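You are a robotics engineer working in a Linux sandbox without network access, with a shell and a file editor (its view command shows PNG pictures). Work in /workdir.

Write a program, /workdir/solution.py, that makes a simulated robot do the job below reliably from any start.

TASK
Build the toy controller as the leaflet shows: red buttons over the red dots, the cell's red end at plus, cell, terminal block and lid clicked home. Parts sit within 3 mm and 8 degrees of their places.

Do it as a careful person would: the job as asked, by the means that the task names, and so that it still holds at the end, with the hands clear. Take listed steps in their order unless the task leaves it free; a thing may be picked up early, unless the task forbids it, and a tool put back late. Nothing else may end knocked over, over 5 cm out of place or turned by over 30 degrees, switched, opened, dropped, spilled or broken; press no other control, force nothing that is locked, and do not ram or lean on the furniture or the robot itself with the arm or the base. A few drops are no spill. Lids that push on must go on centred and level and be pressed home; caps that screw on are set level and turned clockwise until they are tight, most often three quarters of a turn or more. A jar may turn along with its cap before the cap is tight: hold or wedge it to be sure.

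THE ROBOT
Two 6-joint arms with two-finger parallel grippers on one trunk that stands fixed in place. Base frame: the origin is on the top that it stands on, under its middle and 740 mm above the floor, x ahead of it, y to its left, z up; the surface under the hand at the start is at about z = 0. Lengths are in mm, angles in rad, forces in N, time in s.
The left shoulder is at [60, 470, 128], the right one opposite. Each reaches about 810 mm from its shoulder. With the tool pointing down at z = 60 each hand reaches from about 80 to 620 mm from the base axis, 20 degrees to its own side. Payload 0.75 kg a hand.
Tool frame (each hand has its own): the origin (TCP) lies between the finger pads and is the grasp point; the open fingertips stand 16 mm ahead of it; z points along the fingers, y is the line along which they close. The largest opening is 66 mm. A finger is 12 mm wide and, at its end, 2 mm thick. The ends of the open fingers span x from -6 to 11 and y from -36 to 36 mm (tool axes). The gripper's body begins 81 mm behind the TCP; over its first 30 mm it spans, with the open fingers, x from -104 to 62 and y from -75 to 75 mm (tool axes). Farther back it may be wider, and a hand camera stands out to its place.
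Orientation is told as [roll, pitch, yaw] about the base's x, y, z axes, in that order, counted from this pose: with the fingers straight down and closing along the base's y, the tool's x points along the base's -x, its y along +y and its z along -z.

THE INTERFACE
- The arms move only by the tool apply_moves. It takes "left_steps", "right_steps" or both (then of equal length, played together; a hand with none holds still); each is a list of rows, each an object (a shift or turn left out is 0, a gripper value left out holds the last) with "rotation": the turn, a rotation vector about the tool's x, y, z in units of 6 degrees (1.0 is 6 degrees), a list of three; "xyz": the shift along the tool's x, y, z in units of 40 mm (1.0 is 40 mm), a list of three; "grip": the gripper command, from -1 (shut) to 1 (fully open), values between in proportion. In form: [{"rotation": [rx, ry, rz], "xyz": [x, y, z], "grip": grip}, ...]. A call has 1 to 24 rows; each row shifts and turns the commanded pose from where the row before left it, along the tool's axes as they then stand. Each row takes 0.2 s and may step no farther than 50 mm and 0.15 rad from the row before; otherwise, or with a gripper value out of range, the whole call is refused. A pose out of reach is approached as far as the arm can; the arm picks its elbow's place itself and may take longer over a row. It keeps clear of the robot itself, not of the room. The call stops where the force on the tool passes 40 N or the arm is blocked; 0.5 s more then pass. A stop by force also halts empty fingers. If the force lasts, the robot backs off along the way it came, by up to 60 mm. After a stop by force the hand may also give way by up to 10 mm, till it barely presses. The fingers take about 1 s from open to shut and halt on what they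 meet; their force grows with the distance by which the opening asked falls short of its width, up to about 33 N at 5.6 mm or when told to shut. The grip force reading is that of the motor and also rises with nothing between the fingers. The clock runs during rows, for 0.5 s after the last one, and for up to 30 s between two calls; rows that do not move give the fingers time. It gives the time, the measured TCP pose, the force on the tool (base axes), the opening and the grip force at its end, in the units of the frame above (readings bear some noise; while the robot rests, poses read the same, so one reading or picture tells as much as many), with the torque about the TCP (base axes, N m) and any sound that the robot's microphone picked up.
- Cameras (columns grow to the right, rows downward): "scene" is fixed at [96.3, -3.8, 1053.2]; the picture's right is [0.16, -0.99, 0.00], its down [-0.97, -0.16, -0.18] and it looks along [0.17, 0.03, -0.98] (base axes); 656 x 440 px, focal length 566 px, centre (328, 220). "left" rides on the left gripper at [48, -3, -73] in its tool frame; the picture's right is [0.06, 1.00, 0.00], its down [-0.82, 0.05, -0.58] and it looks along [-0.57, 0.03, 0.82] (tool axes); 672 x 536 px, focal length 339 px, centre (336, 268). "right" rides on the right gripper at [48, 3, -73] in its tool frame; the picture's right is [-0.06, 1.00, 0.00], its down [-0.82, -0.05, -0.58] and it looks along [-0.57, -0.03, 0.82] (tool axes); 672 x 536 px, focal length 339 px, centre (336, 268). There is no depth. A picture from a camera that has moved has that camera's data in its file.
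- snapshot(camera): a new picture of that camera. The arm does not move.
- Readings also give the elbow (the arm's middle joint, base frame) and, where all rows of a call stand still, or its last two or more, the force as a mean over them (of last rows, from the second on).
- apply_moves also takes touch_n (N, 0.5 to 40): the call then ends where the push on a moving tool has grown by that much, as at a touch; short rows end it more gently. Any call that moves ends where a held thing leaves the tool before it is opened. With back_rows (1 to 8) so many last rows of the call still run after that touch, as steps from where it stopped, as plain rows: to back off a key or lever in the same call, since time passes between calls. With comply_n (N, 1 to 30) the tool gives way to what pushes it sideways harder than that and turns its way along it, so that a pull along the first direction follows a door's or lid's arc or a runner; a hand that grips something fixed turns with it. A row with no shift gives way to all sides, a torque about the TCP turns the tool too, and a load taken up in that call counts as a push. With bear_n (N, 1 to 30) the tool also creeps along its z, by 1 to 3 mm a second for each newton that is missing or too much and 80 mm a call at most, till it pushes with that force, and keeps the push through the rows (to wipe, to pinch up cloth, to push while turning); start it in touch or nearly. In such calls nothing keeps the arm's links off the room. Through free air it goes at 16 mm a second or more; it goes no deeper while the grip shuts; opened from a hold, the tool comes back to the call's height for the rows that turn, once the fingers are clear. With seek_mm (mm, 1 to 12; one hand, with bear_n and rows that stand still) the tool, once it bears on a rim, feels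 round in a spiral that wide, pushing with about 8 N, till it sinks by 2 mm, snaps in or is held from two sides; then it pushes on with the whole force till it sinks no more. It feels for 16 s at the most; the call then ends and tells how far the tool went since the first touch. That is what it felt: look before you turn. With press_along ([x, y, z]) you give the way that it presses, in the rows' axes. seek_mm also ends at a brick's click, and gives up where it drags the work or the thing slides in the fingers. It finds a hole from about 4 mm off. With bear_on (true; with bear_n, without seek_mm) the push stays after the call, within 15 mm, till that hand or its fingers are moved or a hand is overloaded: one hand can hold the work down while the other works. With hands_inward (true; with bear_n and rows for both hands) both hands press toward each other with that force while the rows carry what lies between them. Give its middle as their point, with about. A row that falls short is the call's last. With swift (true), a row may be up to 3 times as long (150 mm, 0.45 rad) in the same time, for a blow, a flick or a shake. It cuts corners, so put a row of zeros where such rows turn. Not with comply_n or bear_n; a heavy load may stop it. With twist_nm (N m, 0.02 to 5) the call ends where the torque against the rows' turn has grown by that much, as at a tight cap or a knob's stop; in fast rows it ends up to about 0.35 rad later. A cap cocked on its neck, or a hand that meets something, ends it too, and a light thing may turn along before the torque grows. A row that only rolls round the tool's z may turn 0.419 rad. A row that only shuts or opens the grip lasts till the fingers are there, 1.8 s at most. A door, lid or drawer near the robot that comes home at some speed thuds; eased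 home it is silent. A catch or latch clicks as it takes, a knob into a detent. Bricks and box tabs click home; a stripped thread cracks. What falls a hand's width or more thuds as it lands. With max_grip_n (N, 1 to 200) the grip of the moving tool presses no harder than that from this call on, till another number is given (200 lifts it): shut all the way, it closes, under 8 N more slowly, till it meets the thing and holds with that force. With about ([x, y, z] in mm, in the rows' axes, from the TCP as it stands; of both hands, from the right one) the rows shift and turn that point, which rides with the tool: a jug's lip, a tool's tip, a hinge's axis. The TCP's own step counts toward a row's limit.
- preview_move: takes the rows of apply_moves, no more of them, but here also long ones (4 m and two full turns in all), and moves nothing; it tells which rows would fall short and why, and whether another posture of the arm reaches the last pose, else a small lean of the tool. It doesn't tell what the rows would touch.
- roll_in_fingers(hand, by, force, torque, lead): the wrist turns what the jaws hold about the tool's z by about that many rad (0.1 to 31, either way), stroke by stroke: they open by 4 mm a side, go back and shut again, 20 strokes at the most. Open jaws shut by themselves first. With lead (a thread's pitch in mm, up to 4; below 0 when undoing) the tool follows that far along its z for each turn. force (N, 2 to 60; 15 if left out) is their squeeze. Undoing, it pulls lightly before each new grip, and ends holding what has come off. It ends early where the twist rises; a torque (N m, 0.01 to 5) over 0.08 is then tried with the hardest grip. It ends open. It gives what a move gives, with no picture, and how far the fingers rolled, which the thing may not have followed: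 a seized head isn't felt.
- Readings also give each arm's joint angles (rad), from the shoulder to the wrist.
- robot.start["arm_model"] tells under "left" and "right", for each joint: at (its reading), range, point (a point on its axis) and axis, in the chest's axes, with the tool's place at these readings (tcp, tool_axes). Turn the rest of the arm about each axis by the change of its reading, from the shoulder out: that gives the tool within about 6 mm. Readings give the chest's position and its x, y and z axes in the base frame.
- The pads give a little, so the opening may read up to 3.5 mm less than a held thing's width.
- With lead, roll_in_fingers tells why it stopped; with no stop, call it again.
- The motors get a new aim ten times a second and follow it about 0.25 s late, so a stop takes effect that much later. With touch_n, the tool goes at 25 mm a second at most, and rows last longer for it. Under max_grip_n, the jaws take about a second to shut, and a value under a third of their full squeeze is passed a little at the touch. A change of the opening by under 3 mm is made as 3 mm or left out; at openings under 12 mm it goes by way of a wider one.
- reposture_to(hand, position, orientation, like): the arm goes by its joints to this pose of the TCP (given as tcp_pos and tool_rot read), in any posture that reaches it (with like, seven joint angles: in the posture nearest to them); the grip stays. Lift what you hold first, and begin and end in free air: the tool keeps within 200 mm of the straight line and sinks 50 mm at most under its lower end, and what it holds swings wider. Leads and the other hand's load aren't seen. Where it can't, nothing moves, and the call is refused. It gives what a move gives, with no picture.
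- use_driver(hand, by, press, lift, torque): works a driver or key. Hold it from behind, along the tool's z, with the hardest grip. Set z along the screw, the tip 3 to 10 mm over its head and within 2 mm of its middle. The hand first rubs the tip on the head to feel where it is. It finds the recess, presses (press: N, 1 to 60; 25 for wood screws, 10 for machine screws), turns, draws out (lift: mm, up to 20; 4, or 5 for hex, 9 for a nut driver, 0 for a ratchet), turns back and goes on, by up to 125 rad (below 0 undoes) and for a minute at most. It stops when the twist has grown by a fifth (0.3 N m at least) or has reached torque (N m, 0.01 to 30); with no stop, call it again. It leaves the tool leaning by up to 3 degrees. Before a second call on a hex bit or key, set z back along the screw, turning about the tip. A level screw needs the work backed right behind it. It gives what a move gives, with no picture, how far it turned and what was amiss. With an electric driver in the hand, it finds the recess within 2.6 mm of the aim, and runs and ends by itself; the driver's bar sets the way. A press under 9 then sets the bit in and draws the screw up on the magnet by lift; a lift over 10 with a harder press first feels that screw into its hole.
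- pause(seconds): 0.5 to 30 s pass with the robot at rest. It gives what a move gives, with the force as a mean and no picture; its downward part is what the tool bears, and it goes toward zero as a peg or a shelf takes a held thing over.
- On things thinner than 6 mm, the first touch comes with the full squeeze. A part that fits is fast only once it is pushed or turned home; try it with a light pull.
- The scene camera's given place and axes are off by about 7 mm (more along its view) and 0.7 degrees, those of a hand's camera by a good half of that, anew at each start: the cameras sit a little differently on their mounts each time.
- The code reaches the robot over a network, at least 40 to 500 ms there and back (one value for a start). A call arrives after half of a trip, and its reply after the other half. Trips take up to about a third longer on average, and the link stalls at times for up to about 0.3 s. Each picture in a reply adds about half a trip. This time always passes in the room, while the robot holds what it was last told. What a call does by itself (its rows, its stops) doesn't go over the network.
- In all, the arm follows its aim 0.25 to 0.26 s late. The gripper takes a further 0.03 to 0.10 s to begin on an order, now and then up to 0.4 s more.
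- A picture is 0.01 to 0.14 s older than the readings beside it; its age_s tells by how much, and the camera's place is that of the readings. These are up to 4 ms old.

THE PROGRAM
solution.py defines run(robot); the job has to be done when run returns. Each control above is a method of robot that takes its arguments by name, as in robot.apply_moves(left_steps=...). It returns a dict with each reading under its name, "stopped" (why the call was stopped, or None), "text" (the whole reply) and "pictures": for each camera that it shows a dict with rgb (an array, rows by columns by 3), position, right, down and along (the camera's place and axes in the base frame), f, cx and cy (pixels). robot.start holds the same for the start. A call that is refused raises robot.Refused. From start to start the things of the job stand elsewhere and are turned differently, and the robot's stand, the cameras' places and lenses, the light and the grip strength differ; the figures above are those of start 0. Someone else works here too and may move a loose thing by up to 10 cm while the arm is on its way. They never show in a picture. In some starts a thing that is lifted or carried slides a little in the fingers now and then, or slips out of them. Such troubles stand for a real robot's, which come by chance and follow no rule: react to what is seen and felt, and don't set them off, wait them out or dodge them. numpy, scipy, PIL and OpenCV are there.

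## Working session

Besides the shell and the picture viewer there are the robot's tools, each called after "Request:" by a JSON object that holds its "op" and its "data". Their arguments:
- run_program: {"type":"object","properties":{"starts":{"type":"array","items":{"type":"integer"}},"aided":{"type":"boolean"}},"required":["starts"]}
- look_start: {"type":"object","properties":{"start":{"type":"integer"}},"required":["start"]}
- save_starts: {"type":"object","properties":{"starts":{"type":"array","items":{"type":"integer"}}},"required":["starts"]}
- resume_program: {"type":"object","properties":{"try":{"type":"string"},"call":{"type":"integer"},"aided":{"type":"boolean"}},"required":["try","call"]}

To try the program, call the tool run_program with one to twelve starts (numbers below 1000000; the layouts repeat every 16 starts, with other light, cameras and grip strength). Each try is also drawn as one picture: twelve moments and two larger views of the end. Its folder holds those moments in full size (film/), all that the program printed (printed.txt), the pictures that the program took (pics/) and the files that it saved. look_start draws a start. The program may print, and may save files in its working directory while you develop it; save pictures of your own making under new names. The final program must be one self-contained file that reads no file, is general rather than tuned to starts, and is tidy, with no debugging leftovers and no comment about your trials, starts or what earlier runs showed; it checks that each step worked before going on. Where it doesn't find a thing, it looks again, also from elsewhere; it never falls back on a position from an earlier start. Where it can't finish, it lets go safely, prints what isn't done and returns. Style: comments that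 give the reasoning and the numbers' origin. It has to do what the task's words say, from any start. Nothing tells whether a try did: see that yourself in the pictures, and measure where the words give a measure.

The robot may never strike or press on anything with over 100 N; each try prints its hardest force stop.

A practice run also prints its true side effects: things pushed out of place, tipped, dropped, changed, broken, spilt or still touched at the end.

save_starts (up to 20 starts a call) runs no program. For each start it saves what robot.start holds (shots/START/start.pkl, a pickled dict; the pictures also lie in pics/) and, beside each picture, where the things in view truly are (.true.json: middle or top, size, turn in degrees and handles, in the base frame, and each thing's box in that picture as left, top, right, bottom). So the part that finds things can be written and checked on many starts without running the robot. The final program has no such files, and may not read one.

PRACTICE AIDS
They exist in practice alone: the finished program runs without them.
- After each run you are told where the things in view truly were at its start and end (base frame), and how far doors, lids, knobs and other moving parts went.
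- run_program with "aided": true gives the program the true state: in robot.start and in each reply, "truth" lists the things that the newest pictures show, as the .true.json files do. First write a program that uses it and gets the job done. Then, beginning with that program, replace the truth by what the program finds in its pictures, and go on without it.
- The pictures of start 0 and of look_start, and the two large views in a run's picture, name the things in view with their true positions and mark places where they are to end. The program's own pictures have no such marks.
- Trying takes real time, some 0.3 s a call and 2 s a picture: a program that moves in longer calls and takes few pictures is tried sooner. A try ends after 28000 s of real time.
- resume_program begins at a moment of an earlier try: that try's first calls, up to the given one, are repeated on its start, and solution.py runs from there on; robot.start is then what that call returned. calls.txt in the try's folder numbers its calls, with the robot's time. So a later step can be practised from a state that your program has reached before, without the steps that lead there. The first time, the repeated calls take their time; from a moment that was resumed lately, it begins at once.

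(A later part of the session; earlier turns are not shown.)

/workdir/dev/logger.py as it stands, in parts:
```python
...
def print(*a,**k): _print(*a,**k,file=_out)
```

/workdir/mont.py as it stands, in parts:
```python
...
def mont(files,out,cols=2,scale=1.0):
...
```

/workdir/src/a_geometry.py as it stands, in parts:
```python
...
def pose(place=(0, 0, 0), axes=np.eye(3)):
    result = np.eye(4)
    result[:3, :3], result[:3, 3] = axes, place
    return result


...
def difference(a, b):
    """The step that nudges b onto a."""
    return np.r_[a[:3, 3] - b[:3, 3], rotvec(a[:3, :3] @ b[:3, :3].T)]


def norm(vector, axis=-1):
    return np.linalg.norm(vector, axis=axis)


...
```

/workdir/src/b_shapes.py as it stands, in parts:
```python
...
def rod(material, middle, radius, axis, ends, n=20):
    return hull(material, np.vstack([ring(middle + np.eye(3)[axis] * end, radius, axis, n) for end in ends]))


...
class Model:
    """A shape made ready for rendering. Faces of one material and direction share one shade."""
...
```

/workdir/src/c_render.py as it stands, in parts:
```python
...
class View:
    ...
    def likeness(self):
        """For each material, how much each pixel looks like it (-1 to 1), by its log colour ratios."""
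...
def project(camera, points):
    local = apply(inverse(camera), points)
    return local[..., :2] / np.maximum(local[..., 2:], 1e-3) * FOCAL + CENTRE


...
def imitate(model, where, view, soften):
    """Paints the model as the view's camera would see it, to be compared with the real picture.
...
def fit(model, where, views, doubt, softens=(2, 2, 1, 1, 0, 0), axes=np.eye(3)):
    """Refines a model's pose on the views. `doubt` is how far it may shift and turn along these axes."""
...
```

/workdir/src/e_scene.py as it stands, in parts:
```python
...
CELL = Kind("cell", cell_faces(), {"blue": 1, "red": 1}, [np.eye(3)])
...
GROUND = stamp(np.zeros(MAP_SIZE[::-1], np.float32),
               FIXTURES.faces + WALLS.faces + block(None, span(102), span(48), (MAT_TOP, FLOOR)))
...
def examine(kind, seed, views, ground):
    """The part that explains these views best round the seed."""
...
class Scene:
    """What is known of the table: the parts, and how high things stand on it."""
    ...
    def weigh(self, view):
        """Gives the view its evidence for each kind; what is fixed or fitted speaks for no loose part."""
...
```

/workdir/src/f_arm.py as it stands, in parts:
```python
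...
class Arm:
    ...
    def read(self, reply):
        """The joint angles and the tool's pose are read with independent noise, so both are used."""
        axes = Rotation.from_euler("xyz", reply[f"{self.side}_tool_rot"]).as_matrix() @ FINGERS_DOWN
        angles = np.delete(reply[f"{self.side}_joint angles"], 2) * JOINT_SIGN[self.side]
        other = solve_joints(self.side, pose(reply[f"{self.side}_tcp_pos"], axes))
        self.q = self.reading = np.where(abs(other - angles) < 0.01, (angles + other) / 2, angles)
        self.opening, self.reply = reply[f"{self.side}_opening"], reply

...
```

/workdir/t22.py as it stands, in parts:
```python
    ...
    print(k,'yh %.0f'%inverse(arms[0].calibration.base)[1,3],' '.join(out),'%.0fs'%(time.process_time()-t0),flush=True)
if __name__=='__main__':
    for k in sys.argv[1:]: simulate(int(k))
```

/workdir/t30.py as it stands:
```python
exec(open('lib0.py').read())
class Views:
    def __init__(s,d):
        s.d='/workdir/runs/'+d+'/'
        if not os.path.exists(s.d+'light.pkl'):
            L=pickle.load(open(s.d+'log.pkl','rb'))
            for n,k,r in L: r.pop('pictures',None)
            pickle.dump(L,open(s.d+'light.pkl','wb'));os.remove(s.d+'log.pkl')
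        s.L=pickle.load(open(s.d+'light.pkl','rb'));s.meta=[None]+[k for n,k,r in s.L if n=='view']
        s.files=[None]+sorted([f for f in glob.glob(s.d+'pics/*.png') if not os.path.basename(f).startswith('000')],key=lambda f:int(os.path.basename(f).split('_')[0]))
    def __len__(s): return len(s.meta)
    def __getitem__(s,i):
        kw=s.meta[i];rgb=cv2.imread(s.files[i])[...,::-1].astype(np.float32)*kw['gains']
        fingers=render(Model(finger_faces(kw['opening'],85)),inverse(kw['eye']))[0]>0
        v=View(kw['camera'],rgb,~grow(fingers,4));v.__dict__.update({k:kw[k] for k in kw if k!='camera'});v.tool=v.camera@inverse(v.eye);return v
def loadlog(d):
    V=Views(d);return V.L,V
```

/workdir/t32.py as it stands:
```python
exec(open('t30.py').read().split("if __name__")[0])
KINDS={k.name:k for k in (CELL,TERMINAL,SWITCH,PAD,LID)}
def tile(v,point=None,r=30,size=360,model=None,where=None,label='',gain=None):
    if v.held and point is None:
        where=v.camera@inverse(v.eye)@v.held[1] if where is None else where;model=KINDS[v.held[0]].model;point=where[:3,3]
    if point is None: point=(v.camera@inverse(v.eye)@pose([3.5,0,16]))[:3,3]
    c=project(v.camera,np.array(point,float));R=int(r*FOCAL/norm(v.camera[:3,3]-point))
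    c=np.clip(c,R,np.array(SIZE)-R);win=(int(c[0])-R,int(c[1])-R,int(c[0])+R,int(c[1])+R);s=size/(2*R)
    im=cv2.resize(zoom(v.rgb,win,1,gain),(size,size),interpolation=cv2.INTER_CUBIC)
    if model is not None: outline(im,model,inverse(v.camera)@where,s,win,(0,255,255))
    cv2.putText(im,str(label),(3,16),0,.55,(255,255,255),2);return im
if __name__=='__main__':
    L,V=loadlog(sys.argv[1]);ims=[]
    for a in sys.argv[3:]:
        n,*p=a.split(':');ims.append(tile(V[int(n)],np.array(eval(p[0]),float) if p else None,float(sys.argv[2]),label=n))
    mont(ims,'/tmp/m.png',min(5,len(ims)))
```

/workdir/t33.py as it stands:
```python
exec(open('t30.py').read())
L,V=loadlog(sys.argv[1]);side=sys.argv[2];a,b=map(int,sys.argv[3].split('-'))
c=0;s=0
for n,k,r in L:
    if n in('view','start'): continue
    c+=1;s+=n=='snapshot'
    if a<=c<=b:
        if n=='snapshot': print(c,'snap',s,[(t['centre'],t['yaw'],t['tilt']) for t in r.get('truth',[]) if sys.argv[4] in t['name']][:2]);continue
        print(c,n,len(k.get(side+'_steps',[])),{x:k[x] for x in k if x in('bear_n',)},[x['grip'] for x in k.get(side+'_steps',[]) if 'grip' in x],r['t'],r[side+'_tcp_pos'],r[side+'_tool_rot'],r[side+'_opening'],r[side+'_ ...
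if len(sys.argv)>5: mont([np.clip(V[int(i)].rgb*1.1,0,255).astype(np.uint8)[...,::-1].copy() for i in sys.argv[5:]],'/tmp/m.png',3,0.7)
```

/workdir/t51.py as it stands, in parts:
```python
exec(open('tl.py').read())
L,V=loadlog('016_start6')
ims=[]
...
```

View /tmp/m.png

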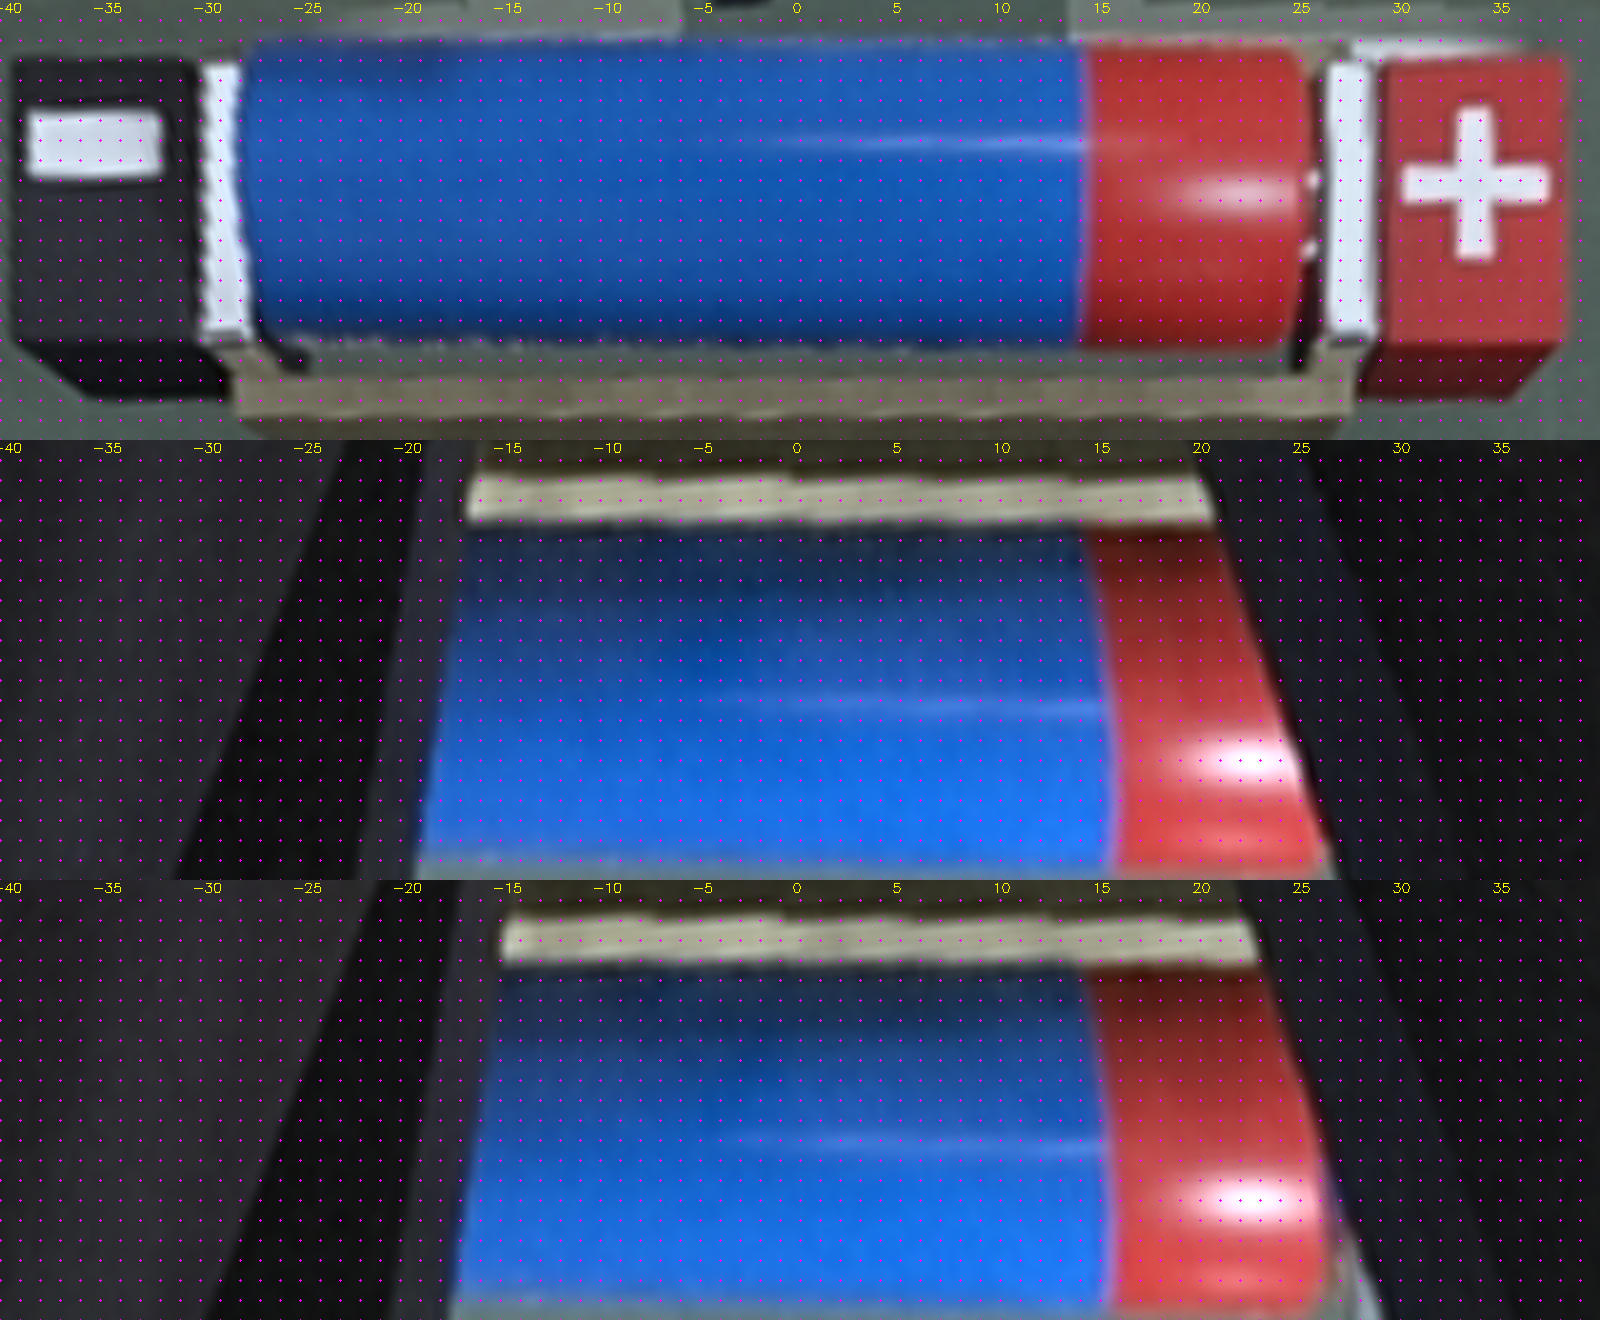

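```bash
cd /workdir; export OMP_NUM_THREADS=1 OPENBLAS_NUM_THREADS=1; cat > t52.py <<'EOF'
exec(open('tl.py').read())
def cellf(p):
    f=rod("blue",(0,0,0),p['r'],0,(p['m'],p['x']))+rod("red",(0,0,0),p['r'],0,(p['x'],p['p']))
    f+=rod("metal",(0,0,0),p['nr'],0,(p['p']-1,p['n']),12)+rod("metal",(0,0,0),p['dr'],0,(p['d'],p['m']+1),16)
    return f
def dimfit(fn,p,items,free,its=5,doubt=None):
    p=dict(p);p0=dict(p)
    for it in range(its):
        m=Model(fn(p));ms=[[Model(fn({**p,k:p[k]+d})) for d in(.15,-.15)] for k in free];H=np.eye(len(free))*1.;g=np.array([p0[k]-p[k] for k in free],float);cost=0;shows=[]
        for item in items:
            where,v=item[:2]
            if doubt is not None: where=item[0]=fit(m,where,item[2],doubt,(0,0))
            o=imitate(m,where,v,0.3)
            if o is None: continue
            pairs=[[imitate(x,where,v,0.3) for x in ab] for ab in ms]
            def full(x):
                im=np.zeros((536,672,3),np.float32);u=np.zeros((536,672),bool);w=x['window'];im[w[1]:w[3],w[0]:w[2]]=x['painted'];u[w[1]:w[3],w[0]:w[2]]=x['used'];return im,u
            P,u=full(o);R=np.zeros_like(P);w=o['window'];R[w[1]:w[3],w[0]:w[2]]=o['real']
            J=np.array([((full(a)[0]-full(b)[0])[u]/.3).ravel() for a,b in pairs]).T
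            r=(R-P)[u];e=(r*r).sum(1);wt=np.repeat(1/(np.median(e)*3+e/3+2),3)/6;cost+=e.mean()**.5
            H+=(J.T*wt)@J;g+=(J.T*wt)@r.ravel();shows.append(o)
        x=np.linalg.solve(H,g)*1.3
        for k,d in zip(free,x):p[k]+=np.clip(d,-1,1)
        print(round(cost/len(items),2),{k:round(float(p[k]),2) for k in free})
    return p,shows
def sideby(shows,n=8,size=300):
    ims=[]
    for o in shows[:n]:
        a=np.clip(np.hstack([o['real'],o['painted']])*1.3,0,255).astype(np.uint8)[...,::-1];s=min(2*size/a.shape[1],size/a.shape[0])
        a=cv2.resize(a,None,fx=s,fy=s,interpolation=cv2.INTER_CUBIC);c=np.zeros((size,2*size,3),np.uint8);c[:a.shape[0],:a.shape[1]]=a[:size,:2*size];ims.append(c)
    mont(ims,'/tmp/m.png',3,1)
if __name__=='__main__':
    P=dict(r=7.05,m=-24.7,x=14.8,p=24.7,n=25.7,nr=2.7,dr=5.6,d=-24.9)
    items=[]
    for run,first,last in (('016_start5',33,110),('016_start2',110,190),('016_start6',98,170)):
        L,V=loadlog(run);seen=[]
        for i in range(first,last):
            m=V.meta[i];c=m['camera'][:3,3]
            if not m['good'] or m['held'] or norm(c-[0,-24,21])>175: continue
            v=V[i];ok=v.shows(np.array([[-26,-24,27.],[26,-24,27.],[0,-24,28]]))
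            if ok.all() and all(norm(c-s)>30 for s in seen): seen.append(c);items.append([pose([0,-24,21]),v])
        print(run,[s.round().tolist() for s in seen])
    p,shows=dimfit(cellf,P,items,['r','m','x','p','n'],4);sideby(shows,12)
EOF
python3 t52.py
```

```text
016_start5 [[-17.0, 57.0, 167.0]]
016_start2 [[36.0, 28.0, 169.0], [-38.0, 39.0, 166.0]]
016_start6 [[20.0, 57.0, 171.0], [-25.0, -21.0, 166.0]]
40.13 {'r': 7.01, 'm': -24.51, 'x': 14.4, 'p': 24.57, 'n': 25.77}
37.42 {'r': 6.98, 'm': -24.39, 'x': 14.18, 'p': 24.4, 'n': 26.13}
35.87 {'r': 6.94, 'm': -24.32, 'x': 14.1, 'p': 24.24, 'n': 26.26}
34.62 {'r': 6.9, 'm': -24.28, 'x': 14.06, 'p': 24.15, 'n': 26.42}
```

View /tmp/m.png

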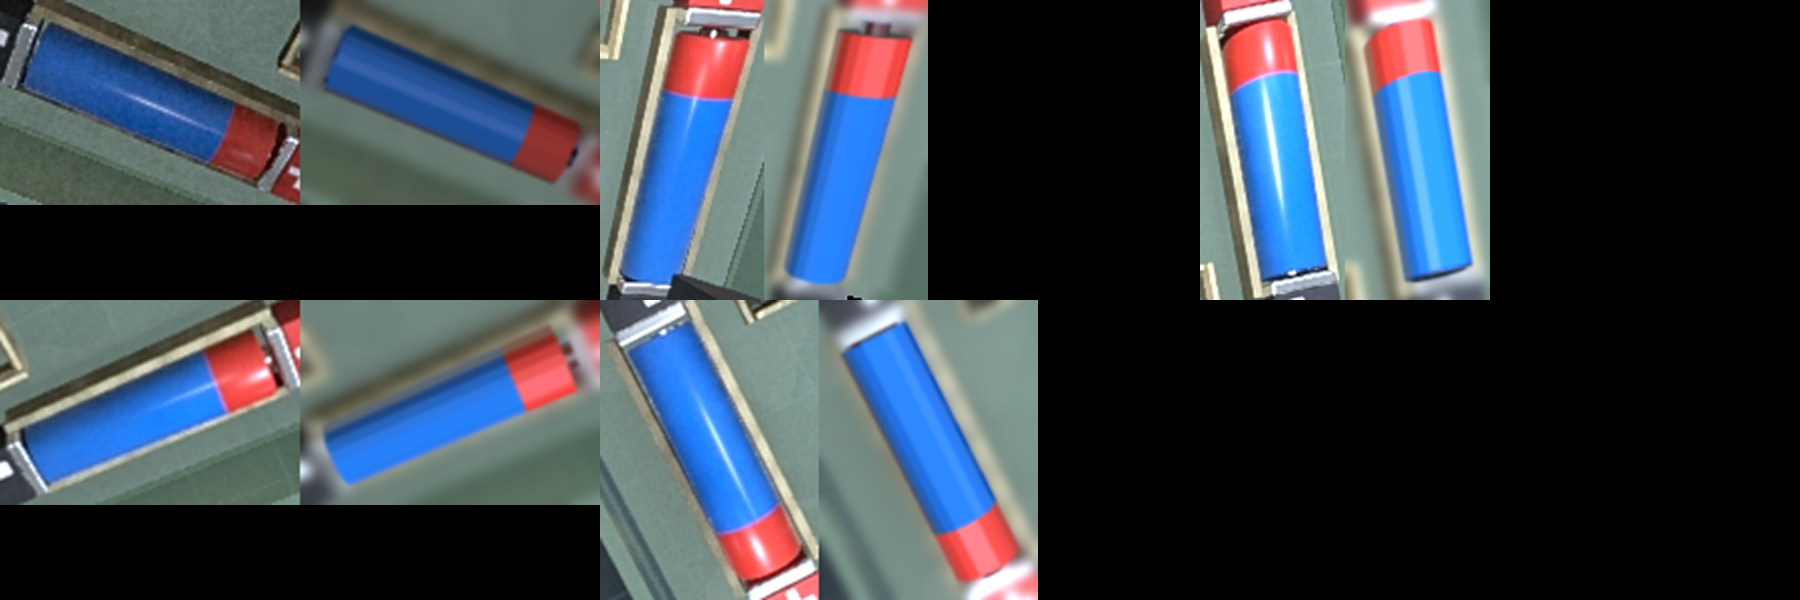

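```bash
cd /workdir; export OMP_NUM_THREADS=1 OPENBLAS_NUM_THREADS=1; cat > t53.py <<'EOF'
exec(open('t52.py').read().split("if __name__")[0])
P=dict(r=7.0,m=-25.0,x=14.1,p=24.1,n=25.25,nr=2.7,dr=5.6,d=-25.25)
items=[]
for run,pl,looks in (('016_start2',(160.3,129.8,18),range(55,100)),('016_start6',(-165.6,91.8,18),range(60,100)),('016_start5',(-239.7,197,18),range(10,25)),('016_start11',(-281.6,35.25,18),range(10,25))):
    L,V=loadlog(run);sc=Scene();vs=[]
    for i in looks:
        m=V.meta[i];c=m['camera'][:3,3]
        if m['held'] or not m['good'] or norm(c-pl)>210: continue
        v=V[i]
        if v.shows(np.array([pl],float)+[[0,0,7]]).all() and v.likeness['blue'][tuple(project(v.camera,np.array(pl,float)).astype(int)[::-1])]>0: vs.append((i,v))
    print(run,[(i,v.camera[:3,3].round().tolist()) for i,v in vs])
    vs=[v for i,v in vs][:3]
    for v in vs: sc.weigh(v)
    part=examine(CELL,np.array(pl,float),vs,GROUND)
    w=fit(Model(cellf(P)),part.where,vs,[1,1,.01,.001,.001,.05],(1,1,0,0));print(difference(w,part.where)[:3]@w[:3,:3])
    items+=[[w,v,vs] for v in vs]
p,shows=dimfit(cellf,P,items,['r','m','p','n','d','dr','nr'],5,[1,1,.01,.001,.001,.05]);sideby(shows,12)
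EOF
python3 t53.py
```

```text
016_start2 [(62, [183.0, 89.0, 156.0]), (64, [162.0, 207.0, 159.0]), (65, [182.0, 89.0, 158.0]), (66, [182.0, 89.0, 111.0]), (92, [185.0, 91.0, 154.0]), (94, [162.0, 205.0, 159.0]), (95, [182.0, 88.0, 158.0]), (96, [181.0, 87.0, 111.0])]
[ 0.56  0.02 -0.  ]
016_start6 [(74, [-182.0, 50.0, 145.0]), (76, [-99.0, 134.0, 157.0]), (77, [-182.0, 53.0, 151.0]), (78, [-182.0, 51.0, 102.0])]
[ 0.58 -0.05 -0.  ]
016_start5 [(21, [-197.0, 208.0, 147.0]), (22, [-197.0, 206.0, 103.0])]
[ 0.47 -0.07  0.  ]
016_start11 [(21, [-244.0, 33.0, 147.0]), (22, [-244.0, 33.0, 100.0])]
[ 0.45 -0.12  0.  ]
31.95 {'r': 6.98, 'm': -24.75, 'p': 24.11, 'n': 25.26, 'd': -25.1, 'dr': 5.5, 'nr': 2.75}
31.58 {'r': 6.96, 'm': -24.59, 'p': 24.09, 'n': 25.25, 'd': -25.0, 'dr': 5.41, 'nr': 2.81}
31.47 {'r': 6.95, 'm': -24.5, 'p': 24.09, 'n': 25.25, 'd': -24.91, 'dr': 5.39, 'nr': 2.85}
31.43 {'r': 6.95, 'm': -24.44, 'p': 24.09, 'n': 25.26, 'd': -24.86, 'dr': 5.39, 'nr': 2.89}
31.45 {'r': 6.95, 'm': -24.39, 'p': 24.1, 'n': 25.29, 'd': -24.82, 'dr': 5.4, 'nr': 2.94}
```

View /tmp/m.png

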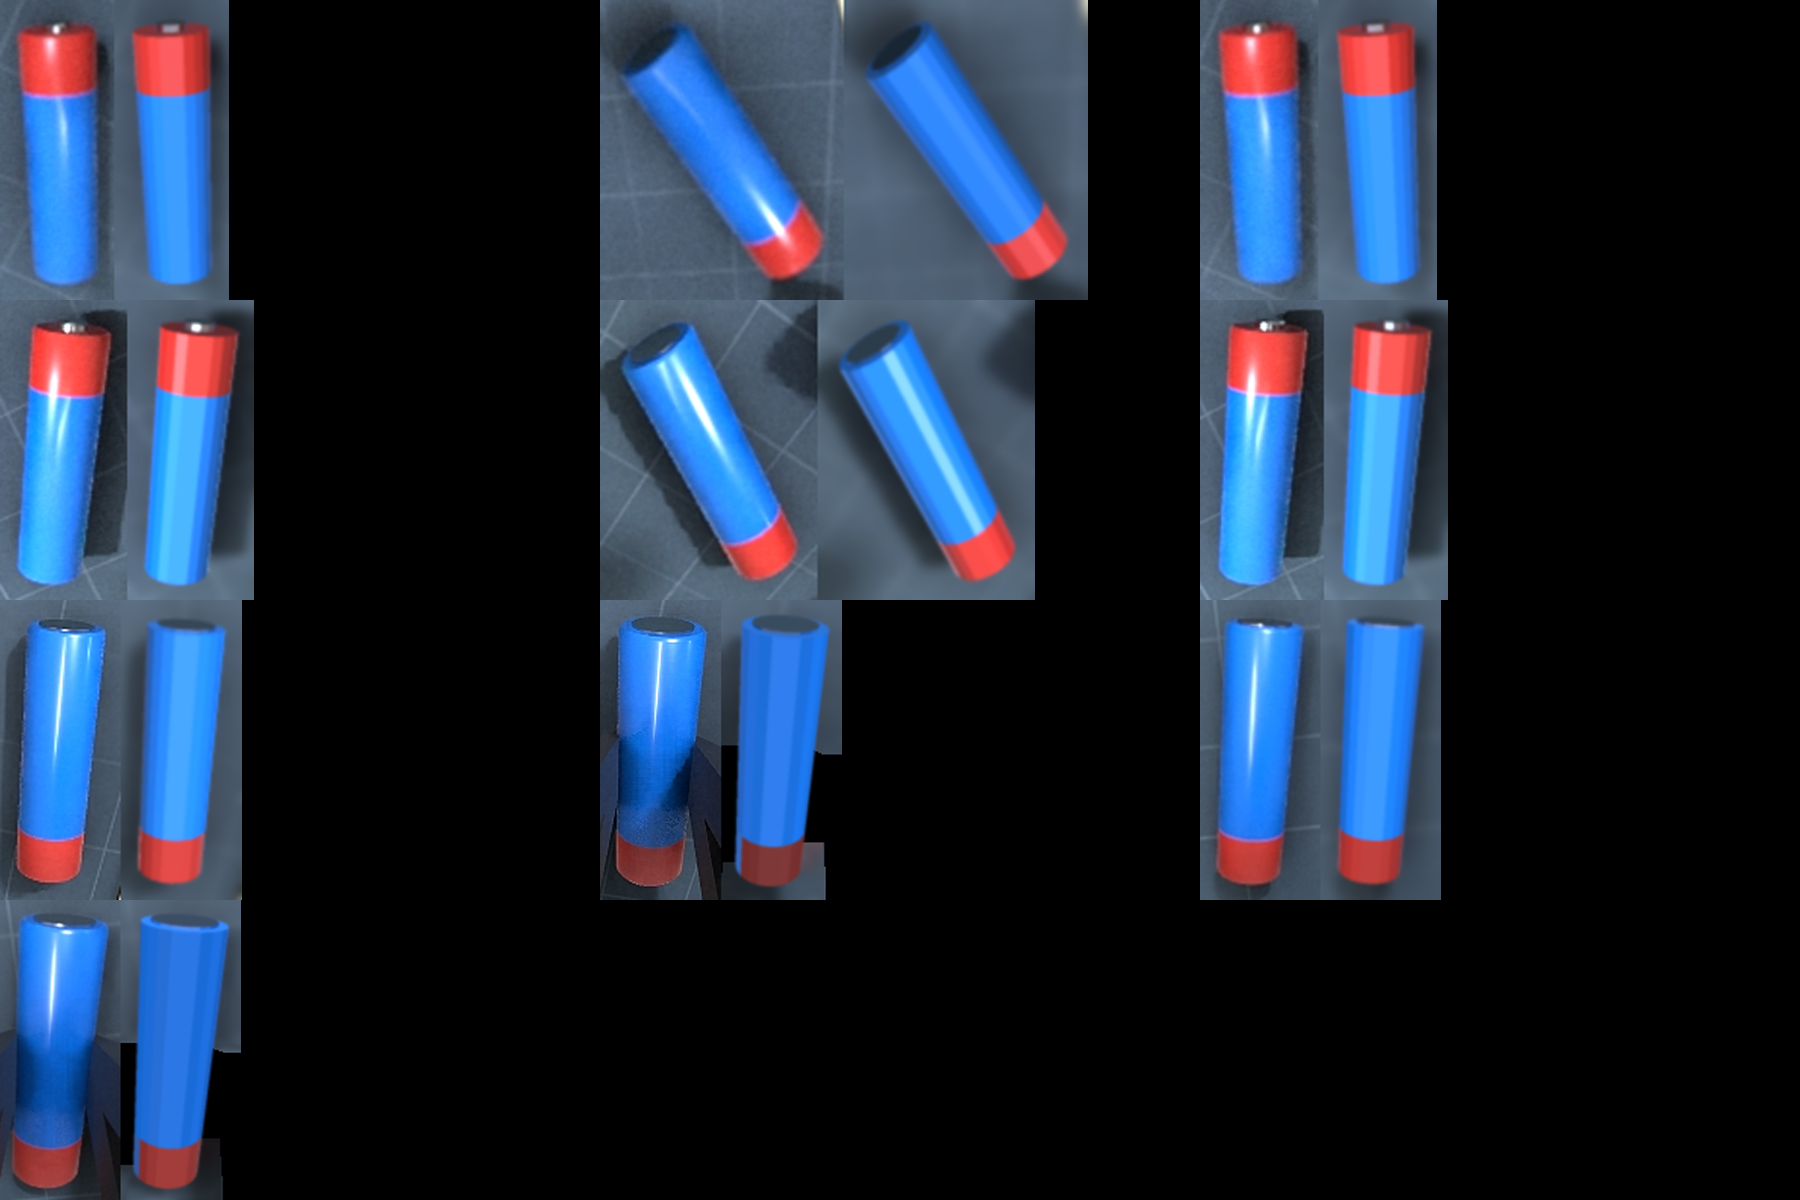

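```bash
cd /workdir; export OMP_NUM_THREADS=1 OPENBLAS_NUM_THREADS=1; tail -12 runs/016_start14/debug.txt | cut -c1-170; tail -3 runs/016_start14/calls.txt | cut -c1-200; echo ======; grep -v "^opening\|^held\|TEXT stops\|^fixture" runs/016_start6/debug.txt | sed -E 's/ +/ /g; s/\[ /[/g; s/ \]/]/g' | cut -c1-150 | awk '/PLAN terminal/{p=1} p' | grep -v "^ look\|^align" | tail -75
```

```text
held [-0.    0.22 -0.08  0.    0.   -0.  ] 0.79 0.8
fixture [-0.51 -0.09] 0.16
align 0 [-0.98 -0.27  1.39 -0.04  0.   -0.18] 1.03
   look #63 left NOGRID [-0.51  0.22 -0.14] call 175 cpu 89
held [-0.    0.2   0.11 -0.    0.   -0.  ] 0.77 0.81
fixture [-0.62 -0.17] 0.16
align 1 [-0.2   0.32  0.11  0.24  0.02 -0.02] 0.35
   look #64 left NOGRID [-0.25  0.18  0.05] call 177 cpu 90
fixture [-0.23 -0.08] 0.16
down False [-0.05  0.47  0.2   0.25 -0.01  0.04] [0.5, -2.1, 5.3] 0
PLAN switch [-290.06   25.17   18.9 ] [-0.  0.  1.] 0.92 left left switch 2 0.71 None 323.3 9.7 0.0
   look #65 left grid [-0.27  0.    0.49] call 181 cpu 90
179 323.3 s apply_moves
180 328.7 s apply_moves
181 328.8 s snapshot
======
RESULT left switch 2 [-0.27 -0.23 0.23 -1.02 0.06 0.12] 0.74 False
RESULT left switch 3 [0.77 -0.6 3.77 -8.61 -14.16 -3.66] -0.58 False
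RESULT left switch 1 [-1.19 0.48 0.56 4.64 4.38 1.26] 0.78 False
RESULT left switch 4 [-0.22 -0.07 0.09 0.68 0.23 -0.28] 0.72 False
PLAN switch [-80.9 0.15 25.67] [-0.25 0.14 0.96] 0.9 left left switch 3 7.88 [0.57 0. -0.82] 709.2 9.7 0.0
PLAN switch [-321.08 17.01 18.9] [0. -0. 1.] 0.89 left left switch 3 6.89 None 722.6 9.7 0.0
take switch [-0.1 -0.92 -0.2]
at grasp [-0.64 0. -0.34 0. -0.28 0.] 0.1 0.82 0.46
down False [0.6 0.85 1.24 0.02 -0.24 -0.02] [0.7, 0.4, 6.8] 0
RESULT left switch 2 [-0.07 -0.37 0.69 -2.25 1.13 0.25] 0.82 False
RESULT left switch 1 [-1.05 -0.39 0.99 -1.39 3.46 0.05] 0.79 False
RESULT left switch 4 [-0.66 0.09 0.52 1.25 2.54 -0.13] 0.8 False
RESULT left switch 3 [0.01 -0.48 0.45 -4.06 0.04 0.58] 0.85 False
PLAN switch [-195. -25.71 18.9] [0. -0. 1.] 0.72 left right switch 3 1.03 None 773.2 9.7 0.0
take switch [-0.18 0.08 -0.55]
at grasp [-0.83 0. -1.22 0. -0.23 0.] -0.02 0.83 1.23
down False [0.18 -0.07 0.62 -0. 0.08 -0.13] [0.1, -1.3, 1.4] 0
PLAN switch [-367.21 -78.82 7.9] [0. -0. 1.] 0.73 left right switch 2 1.62 None 816.3 9.7 9.95
take switch [-0.34 0.21 0.56]
at grasp [0.19 0. 0.34 0. -0.28 0.] -0.41 0.8 0.23
down False [-0.12 0.2 1.49 0.33 -0.23 -0.05] [1.5, -1.5, 2.0] 0
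PLAN switch [-264.94 -90.2 13.46] [0.4 0.31 0.86] 0.71 left right switch 4 2.49 None 858.2 9.7 9.95
take switch [-1.14 1.13 -1.04]
at grasp [1.37 0. -2.56 0. -0.09 0.] -0.74 0.74 0.36
down False [0.27 -0.12 1.73 -0.05 -0.04 -0.07] [1.0, -0.2, 2.2] 0
PLAN switch [-81.3 -21.55 19.14] [-0. -1. -0.] 0.67 left right switch 1 inf [0.31 0.48 -0.82] 912.2 9.7 179.07
PLAN switch [-81.38 -21.6 18.94] [-0. -1. -0.] 0.66 left right switch 1 inf [-0.18 -0.54 -0.82] 919.0 9.7 179.07
PLAN switch [-81.44 -21.65 19.] [-0. -1. 0.] 0.75 left right switch 1 inf None 932.5 9.7 179.07
PLAN switch [-81.42 -21.64 18.92] [-0. -1. -0.] 0.73 left right switch 1 inf None 944.1 9.7 179.07
PLAN switch [-81.42 -21.64 18.91] [-0. -1. -0.] 0.73 left right switch 1 inf None 954.6 9.7 179.07
PLAN switch [-81.42 -21.64 18.92] [-0. -1. -0.] 0.74 left right switch 1 inf None 964.3 9.7 179.07
PLAN switch [-81.42 -21.65 18.92] [-0. -1. -0.] 0.73 left right switch 1 inf None 975.2 9.7 179.07
PLAN switch [-81.42 -21.64 18.92] [-0. -1. -0.] 0.73 left right switch 1 inf None 986.5 9.7 179.07
PLAN switch [-81.42 -21.64 18.92] [-0. -1. -0.] 0.74 left right switch 1 inf None 997.5 9.7 179.07
PLAN switch [-81.42 -21.64 18.92] [-0. -1. -0.] 0.73 left right switch 1 inf None 1007.6 9.7 179.07
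PLAN switch [-81.42 -21.64 18.92] [-0. -1. -0.] 0.74 left right switch 1 inf None 1018.7 9.7 179.07
PLAN switch [-81.42 -21.64 18.92] [-0. -1. -0.] 0.74 left right switch 1 inf None 1029.8 9.7 179.07
PLAN switch [-81.43 -21.64 18.91] [-0. -1. -0.] 0.74 left right switch 1 inf None 1040.5 9.7 179.07
PLAN switch [-81.42 -21.64 18.92] [-0. -1. -0.] 0.73 left right switch 1 inf None 1051.4 9.7 179.07
PLAN switch [-81.42 -21.64 18.92] [-0. -1. -0.] 0.74 left right switch 1 inf None 1063.5 9.7 179.07
PLAN switch [-81.42 -21.64 18.92] [-0. -1. -0.] 0.73 left right switch 1 inf None 1073.6 9.7 179.07
PLAN switch [-81.42 -21.64 18.92] [-0. -1. -0.] 0.73 left right switch 1 inf None 1084.3 9.7 179.07
PLAN switch [-81.42 -21.64 18.92] [-0. -1. -0.] 0.74 left right switch 1 inf None 1094.7 9.7 179.07
PLAN switch [-81.42 -21.64 18.91] [-0. -1. -0.] 0.73 left right switch 1 inf None 1106.2 9.7 179.07
PLAN switch [-81.42 -21.64 18.91] [-0. -1. -0.] 0.73 left right switch 1 inf None 1117.8 9.7 179.07
PLAN switch [-81.42 -21.64 18.92] [-0. -1. -0.] 0.73 left right switch 1 inf None 1127.7 9.7 179.07
PLAN switch [-81.42 -21.64 18.92] [-0. -1. -0.] 0.74 left right switch 1 inf None 1138.0 9.7 179.07
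PLAN switch [-81.42 -21.64 18.92] [-0. -1. -0.] 0.73 left right switch 1 inf None 1149.3 9.7 179.07
PLAN switch [-81.42 -21.64 18.92] [-0. -1. -0.] 0.73 left right switch 1 inf None 1159.8 9.7 179.07
PLAN switch [-81.43 -21.64 18.91] [-0. -1. -0.] 0.73 left right switch 1 inf None 1170.6 9.7 179.07
PLAN switch [-81.42 -21.64 18.92] [-0. -1. -0.] 0.73 left right switch 1 inf None 1180.5 9.7 179.07
PLAN switch [-81.43 -21.64 18.91] [-0. -1. -0.] 0.74 left right switch 1 inf None 1191.3 9.7 179.07
PLAN switch [-81.43 -21.65 18.92] [-0. -1. -0.] 0.73 left right switch 1 inf None 1200.3 9.7 179.07
PLAN switch [-81.42 -21.64 18.91] [-0. -1. -0.] 0.74 left right switch 1 inf None 1209.3 9.7 179.07
PLAN switch [-81.42 -21.64 18.92] [-0. -1. -0.] 0.74 left right switch 1 inf None 1220.5 9.7 179.07
PLAN switch [-81.42 -21.64 18.92] [-0. -1. -0.] 0.74 left right switch 1 inf None 1231.1 9.7 179.07
PLAN switch [-81.42 -21.64 18.92] [-0. -1. -0.] 0.73 left right switch 1 inf None 1242.2 9.7 179.07
PLAN switch [-81.42 -21.64 18.92] [-0. -1. -0.] 0.74 left right switch 1 inf None 1252.4 9.7 179.07
PLAN switch [-81.42 -21.64 18.92] [-0. -1. -0.] 0.73 left right switch 1 inf None 1262.4 9.7 179.07
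PLAN switch [-81.42 -21.64 18.92] [-0. -1. -0.] 0.73 left right switch 1 inf None 1272.9 9.7 179.07
PLAN switch [-81.42 -21.64 18.92] [-0. -1. -0.] 0.74 left right switch 1 inf None 1283.3 9.7 179.07
PLAN switch [-81.42 -21.64 18.92] [-0. -1. -0.] 0.73 left right switch 1 inf None 1294.6 9.7 179.07
PLAN switch [-81.42 -21.64 18.92] [-0. -1. -0.] 0.73 left right switch 1 inf None 1304.9 9.7 179.07
PLAN switch [-81.42 -21.64 18.92] [-0. -1. -0.] 0.73 left right switch 1 inf None 1316.3 9.7 179.07
PLAN switch [-81.42 -21.64 18.92] [-0. -1. -0.] 0.73 left right switch 1 inf None 1326.0 9.7 179.07
PLAN switch [-81.42 -21.64 18.92] [-0. -1. -0.] 0.73 left right switch 1 inf None 1337.6 9.7 179.07
PLAN switch [-81.42 -21.64 18.91] [-0. -1. -0.] 0.73 left right switch 1 inf None 1348.3 9.7 179.07
PLAN switch [-81.42 -21.64 18.92] [-0. -1. -0.] 0.73 left right switch 1 inf None 1358.3 9.7 179.07
PLAN switch [-81.42 -21.64 18.92] [-0. -1. -0.] 0.73 left right switch 1 inf None 1369.2 9.7 179.07
PLAN switch [-81.42 -21.64 18.92] [-0. -1. -0.] 0.74 left right switch 1 inf None 1379.8 9.7 179.07
PLAN switch [-81.52 -21.67 18.84] [-0. -1. 0.] 0.74 left right switch 1 inf None 1390.1 9.7 179.07
PLAN switch [-81.43 -21.64 18.91] [-0. -1. -0.] 0.74 left right switch 1 inf None 1400.3 9.7 179.07
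PLAN switch [-81.42 -21.64 18.92] [-0. -1. -0.] 0.74 left right switch 1 inf None 1410.1 9.7 179.07
PLAN switch [-81.42 -21.64 18.92] [-0. -1. -0.] 0.74 left right switch 1 inf None 1420.4 9.7 179.07
END
```

```bash
cd /workdir; export OMP_NUM_THREADS=1 OPENBLAS_NUM_THREADS=1; grep -v "^opening\|TEXT stops" runs/016_start6/debug.txt | sed -E 's/ +/ /g; s/\[ /[/g; s/ \]/]/g' | cut -c1-140 | awk '/PLAN terminal/{p=1} /RESULT left switch 4/{if(p)exit} p' | grep -v "^fixture" | sed -n '18,140p' | sed -E 's/ look (#[0-9]+) (left|right) (grid|NOGRID).*call ([0-9]+).*/\1 \3 c\4/' | tr '\n' '|' | sed 's/|PLAN/\nPLAN/g; s/|RESULT/\nRESULT/g' | cut -c1-1500
```

```text
held [-0. 0.1 -0.16 0. 0. 0.] 0.86 0.88|#106 grid c309|held [-0. 0.06 -0.33 0. -0. 0.] 0.89 0.92|align 0 [-1.66 -0.38 -0.07 -0.25 -0.31 0.12] 1.63|#107 grid c311|held [-0. 0.04 -0.32 0. -0. 0.] 0.86 0.88|align 1 [0.73 0.51 0.43 0.19 -0.08 0.07] 0.75|#108 grid c313|held [-0. 0.03 -0.32 0. -0. 0.] 0.85 0.88|align 2 [1.23 0.67 0.52 0.18 0.06 -0.22] 1.24|#109 grid c315|held [-0. 0.07 -0.31 -0. -0. 0.] 0.84 0.87|align 3 [-0.91 -0.96 -2.41 0.02 0.3 -0.19] 0.99|#110 grid c317|held [-0. 0.01 -0.35 0. -0. 0.] 0.88 0.91|align 4 [0.37 0.78 1.4 0.07 -0.05 0.21] 0.82|#111 grid c319|down False [0.46 0.25 1.24 0.06 -0.07 0.31] [1.4, -0.2, 5.9] 0| TEXT heard: snap|push 10 [0.51 23.34 22.77] 1|#112 grid c325|#113 grid c327
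RESULT terminal block [-0.27 0.58 0.22 2.75 2.66 -0.63] 0.66 True
PLAN switch [-131.15 75.25 18.87] [0. -0. 1.] 0.81 left left switch 2 0.65 [-0.37 -0.43 -0.82] 567.6 9.7 0.0|#114 grid c329
PLAN switch [-131.17 75.26 18.92] [0. -0. 1.] 0.82 left left switch 2 0.64 None 573.9 9.7 0.0|#115 grid c332|take switch [0.54 -0.69 -0.97]|#116 grid c336|at grasp [-0.86 0. -1.4 0. -0.46 0.] -0.07 0.88 0.62|#117 grid c339|held [-0. -0.01 -0.32 0. -0. -0.] 0.69 0.72|#118 grid c341|held [-0. 0.08 -0.28 -0. -0. -0.] 0.8 0.83|align 0 [0.16 0.2 0.1 -0.3 0.16 -0.25] 0.2|#119 grid c343|down False [-0.15 -0.08 0.35 -0.27 0.03 -0.28] [1.0, -0.9, 2.5] 0
PLAN switch [-161.27 40.25 18.9] [0. -0. 1.] 0.85 left left switch 3 0.65 None 608.3 9.7 0.0|#120 grid c347|take switch [0.11 -0.24 1.05]|#121 grid c351|at grasp [-0.12 -0. 0.53 -0. -0.1 -0.] -0.35 0.84 0.29|#122 grid c354|held [-0. 0.06 -0.8 -0. 0. -0.] 1.23 1.31|#123 grid c356|held [-0. 0.01 -1.27 -0. 0. 0.] 1.3 1.34|align 0 [-1.28 0.92 1.29 -0.07 0.31 -0.76] 1.39|#124 grid c358|held [-0. 0.09 -0.69 -0. 0. -0.] 1.34 1.41|align 1 [0.95 -0.28 -0.96 -0.03 -0.1 -0.14] 0.97|#125 grid c360|held [-0. 0.03 -1.34 -0. 0. 0.] 1.38 1.42|align 2 [-0.5 0.71 0.06 -0.19 0.06 -0.21] 0.74|#126 grid c362|held [-0. 0.03 -1.44 0. 0. -0.] 1.42 1.51|align 3 [-0.3 -0.66 0.82 -0.08 0.13 0.01] 0.67|#127 grid c364|down False [0.33 -0.42 1.31 0.08 -0.11 -0.07] [0.5, 0.7, 6.8] 0
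PLAN switch [-209.18 128.16 18.89] [0. 0. 1.] 0.86 left left switch 1 0.66 None 639.6 9.7 0.0|#128 grid c368|take switch [-0.06 -0.21 1.12]|#129 grid c372|at grasp [0.33 0. 0.55 0. 0.09 0.] -0.34 0.84 0.29|#130 grid c375|held [-0. 0.05 -1.04 -0. 0. 0.] 1.03 1.13|#131 grid c377|held [-0. 0.04 -0.62 -0. 0. 0.] 0.93 0.95|align 0 [-1.96 1.15 0.18 -0.02 0.44 -0.49] 2.06|#132 grid c379|held [-0. 0.05 -1.19 -0. 0. 0.] 1.0 1.14|align 1 [-0.68 -0.49 0.3 -0.11 -0.06 -0.16] 0.68|#133 grid c381|held [-0. 0.02 -1.14 -0. 0. 0.] 0.99 1.1|align 2 [0.61 -0.66 0.56 0.07 -0.29 -0.] 0.66|#134 grid c383|down False [0.11 -0.33 -0.47 0.1 0. -0.02] [-0.2, 1.7, 7.1] 0
PLAN switch [-270.23 119.13 18.9] [0. -0. 1.] 0.84 left left switch 4 0.66 None 668.8 9.7 0.0|#135 grid c387|take switch [0.7 0.93 -0.42]|#136 grid c391|at grasp [1.4 0. -0.47 0. 0.08 -0.] -0.19 0.8 0.64|#137 grid c394|held [-0. 0.03 -0.37 0. -0. -0.] 0.56 0.58|#138 grid c396|held [-0. 0.08 -0.27 0. -0. -0.] 0.61 0.62|align 0 [-1.15 -0.98 0.17 -0.01 0.15 -0.62] 1.32|#139 grid c398|held [-0. 0.04 -0.44 0. -0. -0.] 0.56 0.58|align 1 [-1.59 0.49 -0.13 -0.07 0.21 0.3] 1.69|#140 grid c400|held [-0. 0.1 -0.46 0. -0. 0.] 0.62 0.66|align 2 [0.41 1.08 0.63 -0.02 0.07 -0.04] 1.08|#141 grid c402|held [-0. 0.07 -0.42 0. -0. -0.] 0.6 0.63|align 3 [-0.65 -0. -0.85 0.04 -0.09 0.12] 0.67|#142 grid c404|down False [0.14 -0.26 0.29 0.07 -0.13 -0.23] [0.7, -0.2, 2.6] 0|#143 grid c408|#144 grid c410
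RESULT left switch 2 [-0.27 -0.23 0.23 -1.02 0.06 0.12] 0.74 False
RESULT left switch 3 [0.77 -0.6 3.77 -8.61 -14.16 -3.66] -0.58 False
RESULT left switch 1 [-1.19 0.48 0.56 4.64 4.38 1.26] 0.78 False|
```

```bash
cd /workdir; export OMP_NUM_THREADS=1 OPENBLAS_NUM_THREADS=1; python3 t32.py 016_start6 40 121 122 126 127 '134:(-70,-10,22)' '138:(-70,-10,22)' '142:(-70,-10,22)' '143:(-70,-10,22)' '144:(-70,-10,22)' '145:(-70,-10,22)'; python3 t33.py 016_start6 left 347-368 xx | cut -c1-170
```

```text
347 snap 120 []
348 apply_moves 5 {} [-0.43333333333333335] 616.6 [326.5, 169.4, 45.1] [0.039, 0.053, -1.815] 18.7 [0.8, -0.3, 1.1] None
349 apply_moves 3 {} [] 617.9 [324.7, 169.6, 37.3] [0.031, 0.052, -1.814] 18.7 [-0.2, -0.7, 1.9] None
350 apply_moves 1 {} [-1.0] 619.2 [324.9, 169.9, 36.8] [0.031, 0.054, -1.814] 8.8 [0.3, -0.7, 4.3] None
351 snap 121 []
352 apply_moves 3 {} [] 621.2 [325.5, 170.5, 61.7] [0.032, 0.057, -1.81] 8.8 [-0.4, 0.0, -3.3] None
353 apply_moves 8 {} [] 623.6 [285.2, 88.1, 71.4] [0.056, 0.035, -1.609] 8.8 [0.7, -1.0, 3.1] None
354 snap 122 []
355 apply_moves 6 {} [] 626.1 [285.7, 89.4, 50.0] [0.058, 0.038, -1.618] 8.8 [0.8, -0.3, 2.4] None
356 snap 123 []
357 apply_moves 6 {} [] 628.7 [284.4, 87.2, 47.9] [0.058, 0.03, -1.607] 8.8 [0.0, -0.3, 1.8] None
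358 snap 124 []
359 apply_moves 6 {} [] 631.2 [285.5, 88.9, 48.8] [0.056, 0.033, -1.607] 8.8 [-0.1, -0.5, 1.6] None
360 snap 125 []
361 apply_moves 6 {} [] 633.8 [284.4, 88.8, 48.2] [0.057, 0.035, -1.606] 8.8 [0.6, -0.5, 1.1] None
362 snap 126 []
363 apply_moves 6 {} [] 636.3 [284.1, 87.5, 40.1] [0.059, 0.03, -1.609] 8.8 [0.5, 0.7, 6.8] None
364 snap 127 []
365 apply_moves 1 {} [-0.43333333333333335] 638.0 [284.1, 87.8, 37.3] [0.059, 0.028, -1.609] 18.7 [-0.4, 0.0, 2.2] None
366 apply_moves 4 {} [] 639.6 [283.9, 89.0, 82.5] [0.057, 0.033, -1.614] 18.7 [1.0, -1.1, -3.6] None
367 apply_moves 6 {} [-0.19090909090909092] 641.9 [418.7, 218.2, 82.8] [0.075, 0.021, -0.953] 26.8 [5.7, -4.9, -0.7] None
368 snap 128 []
```

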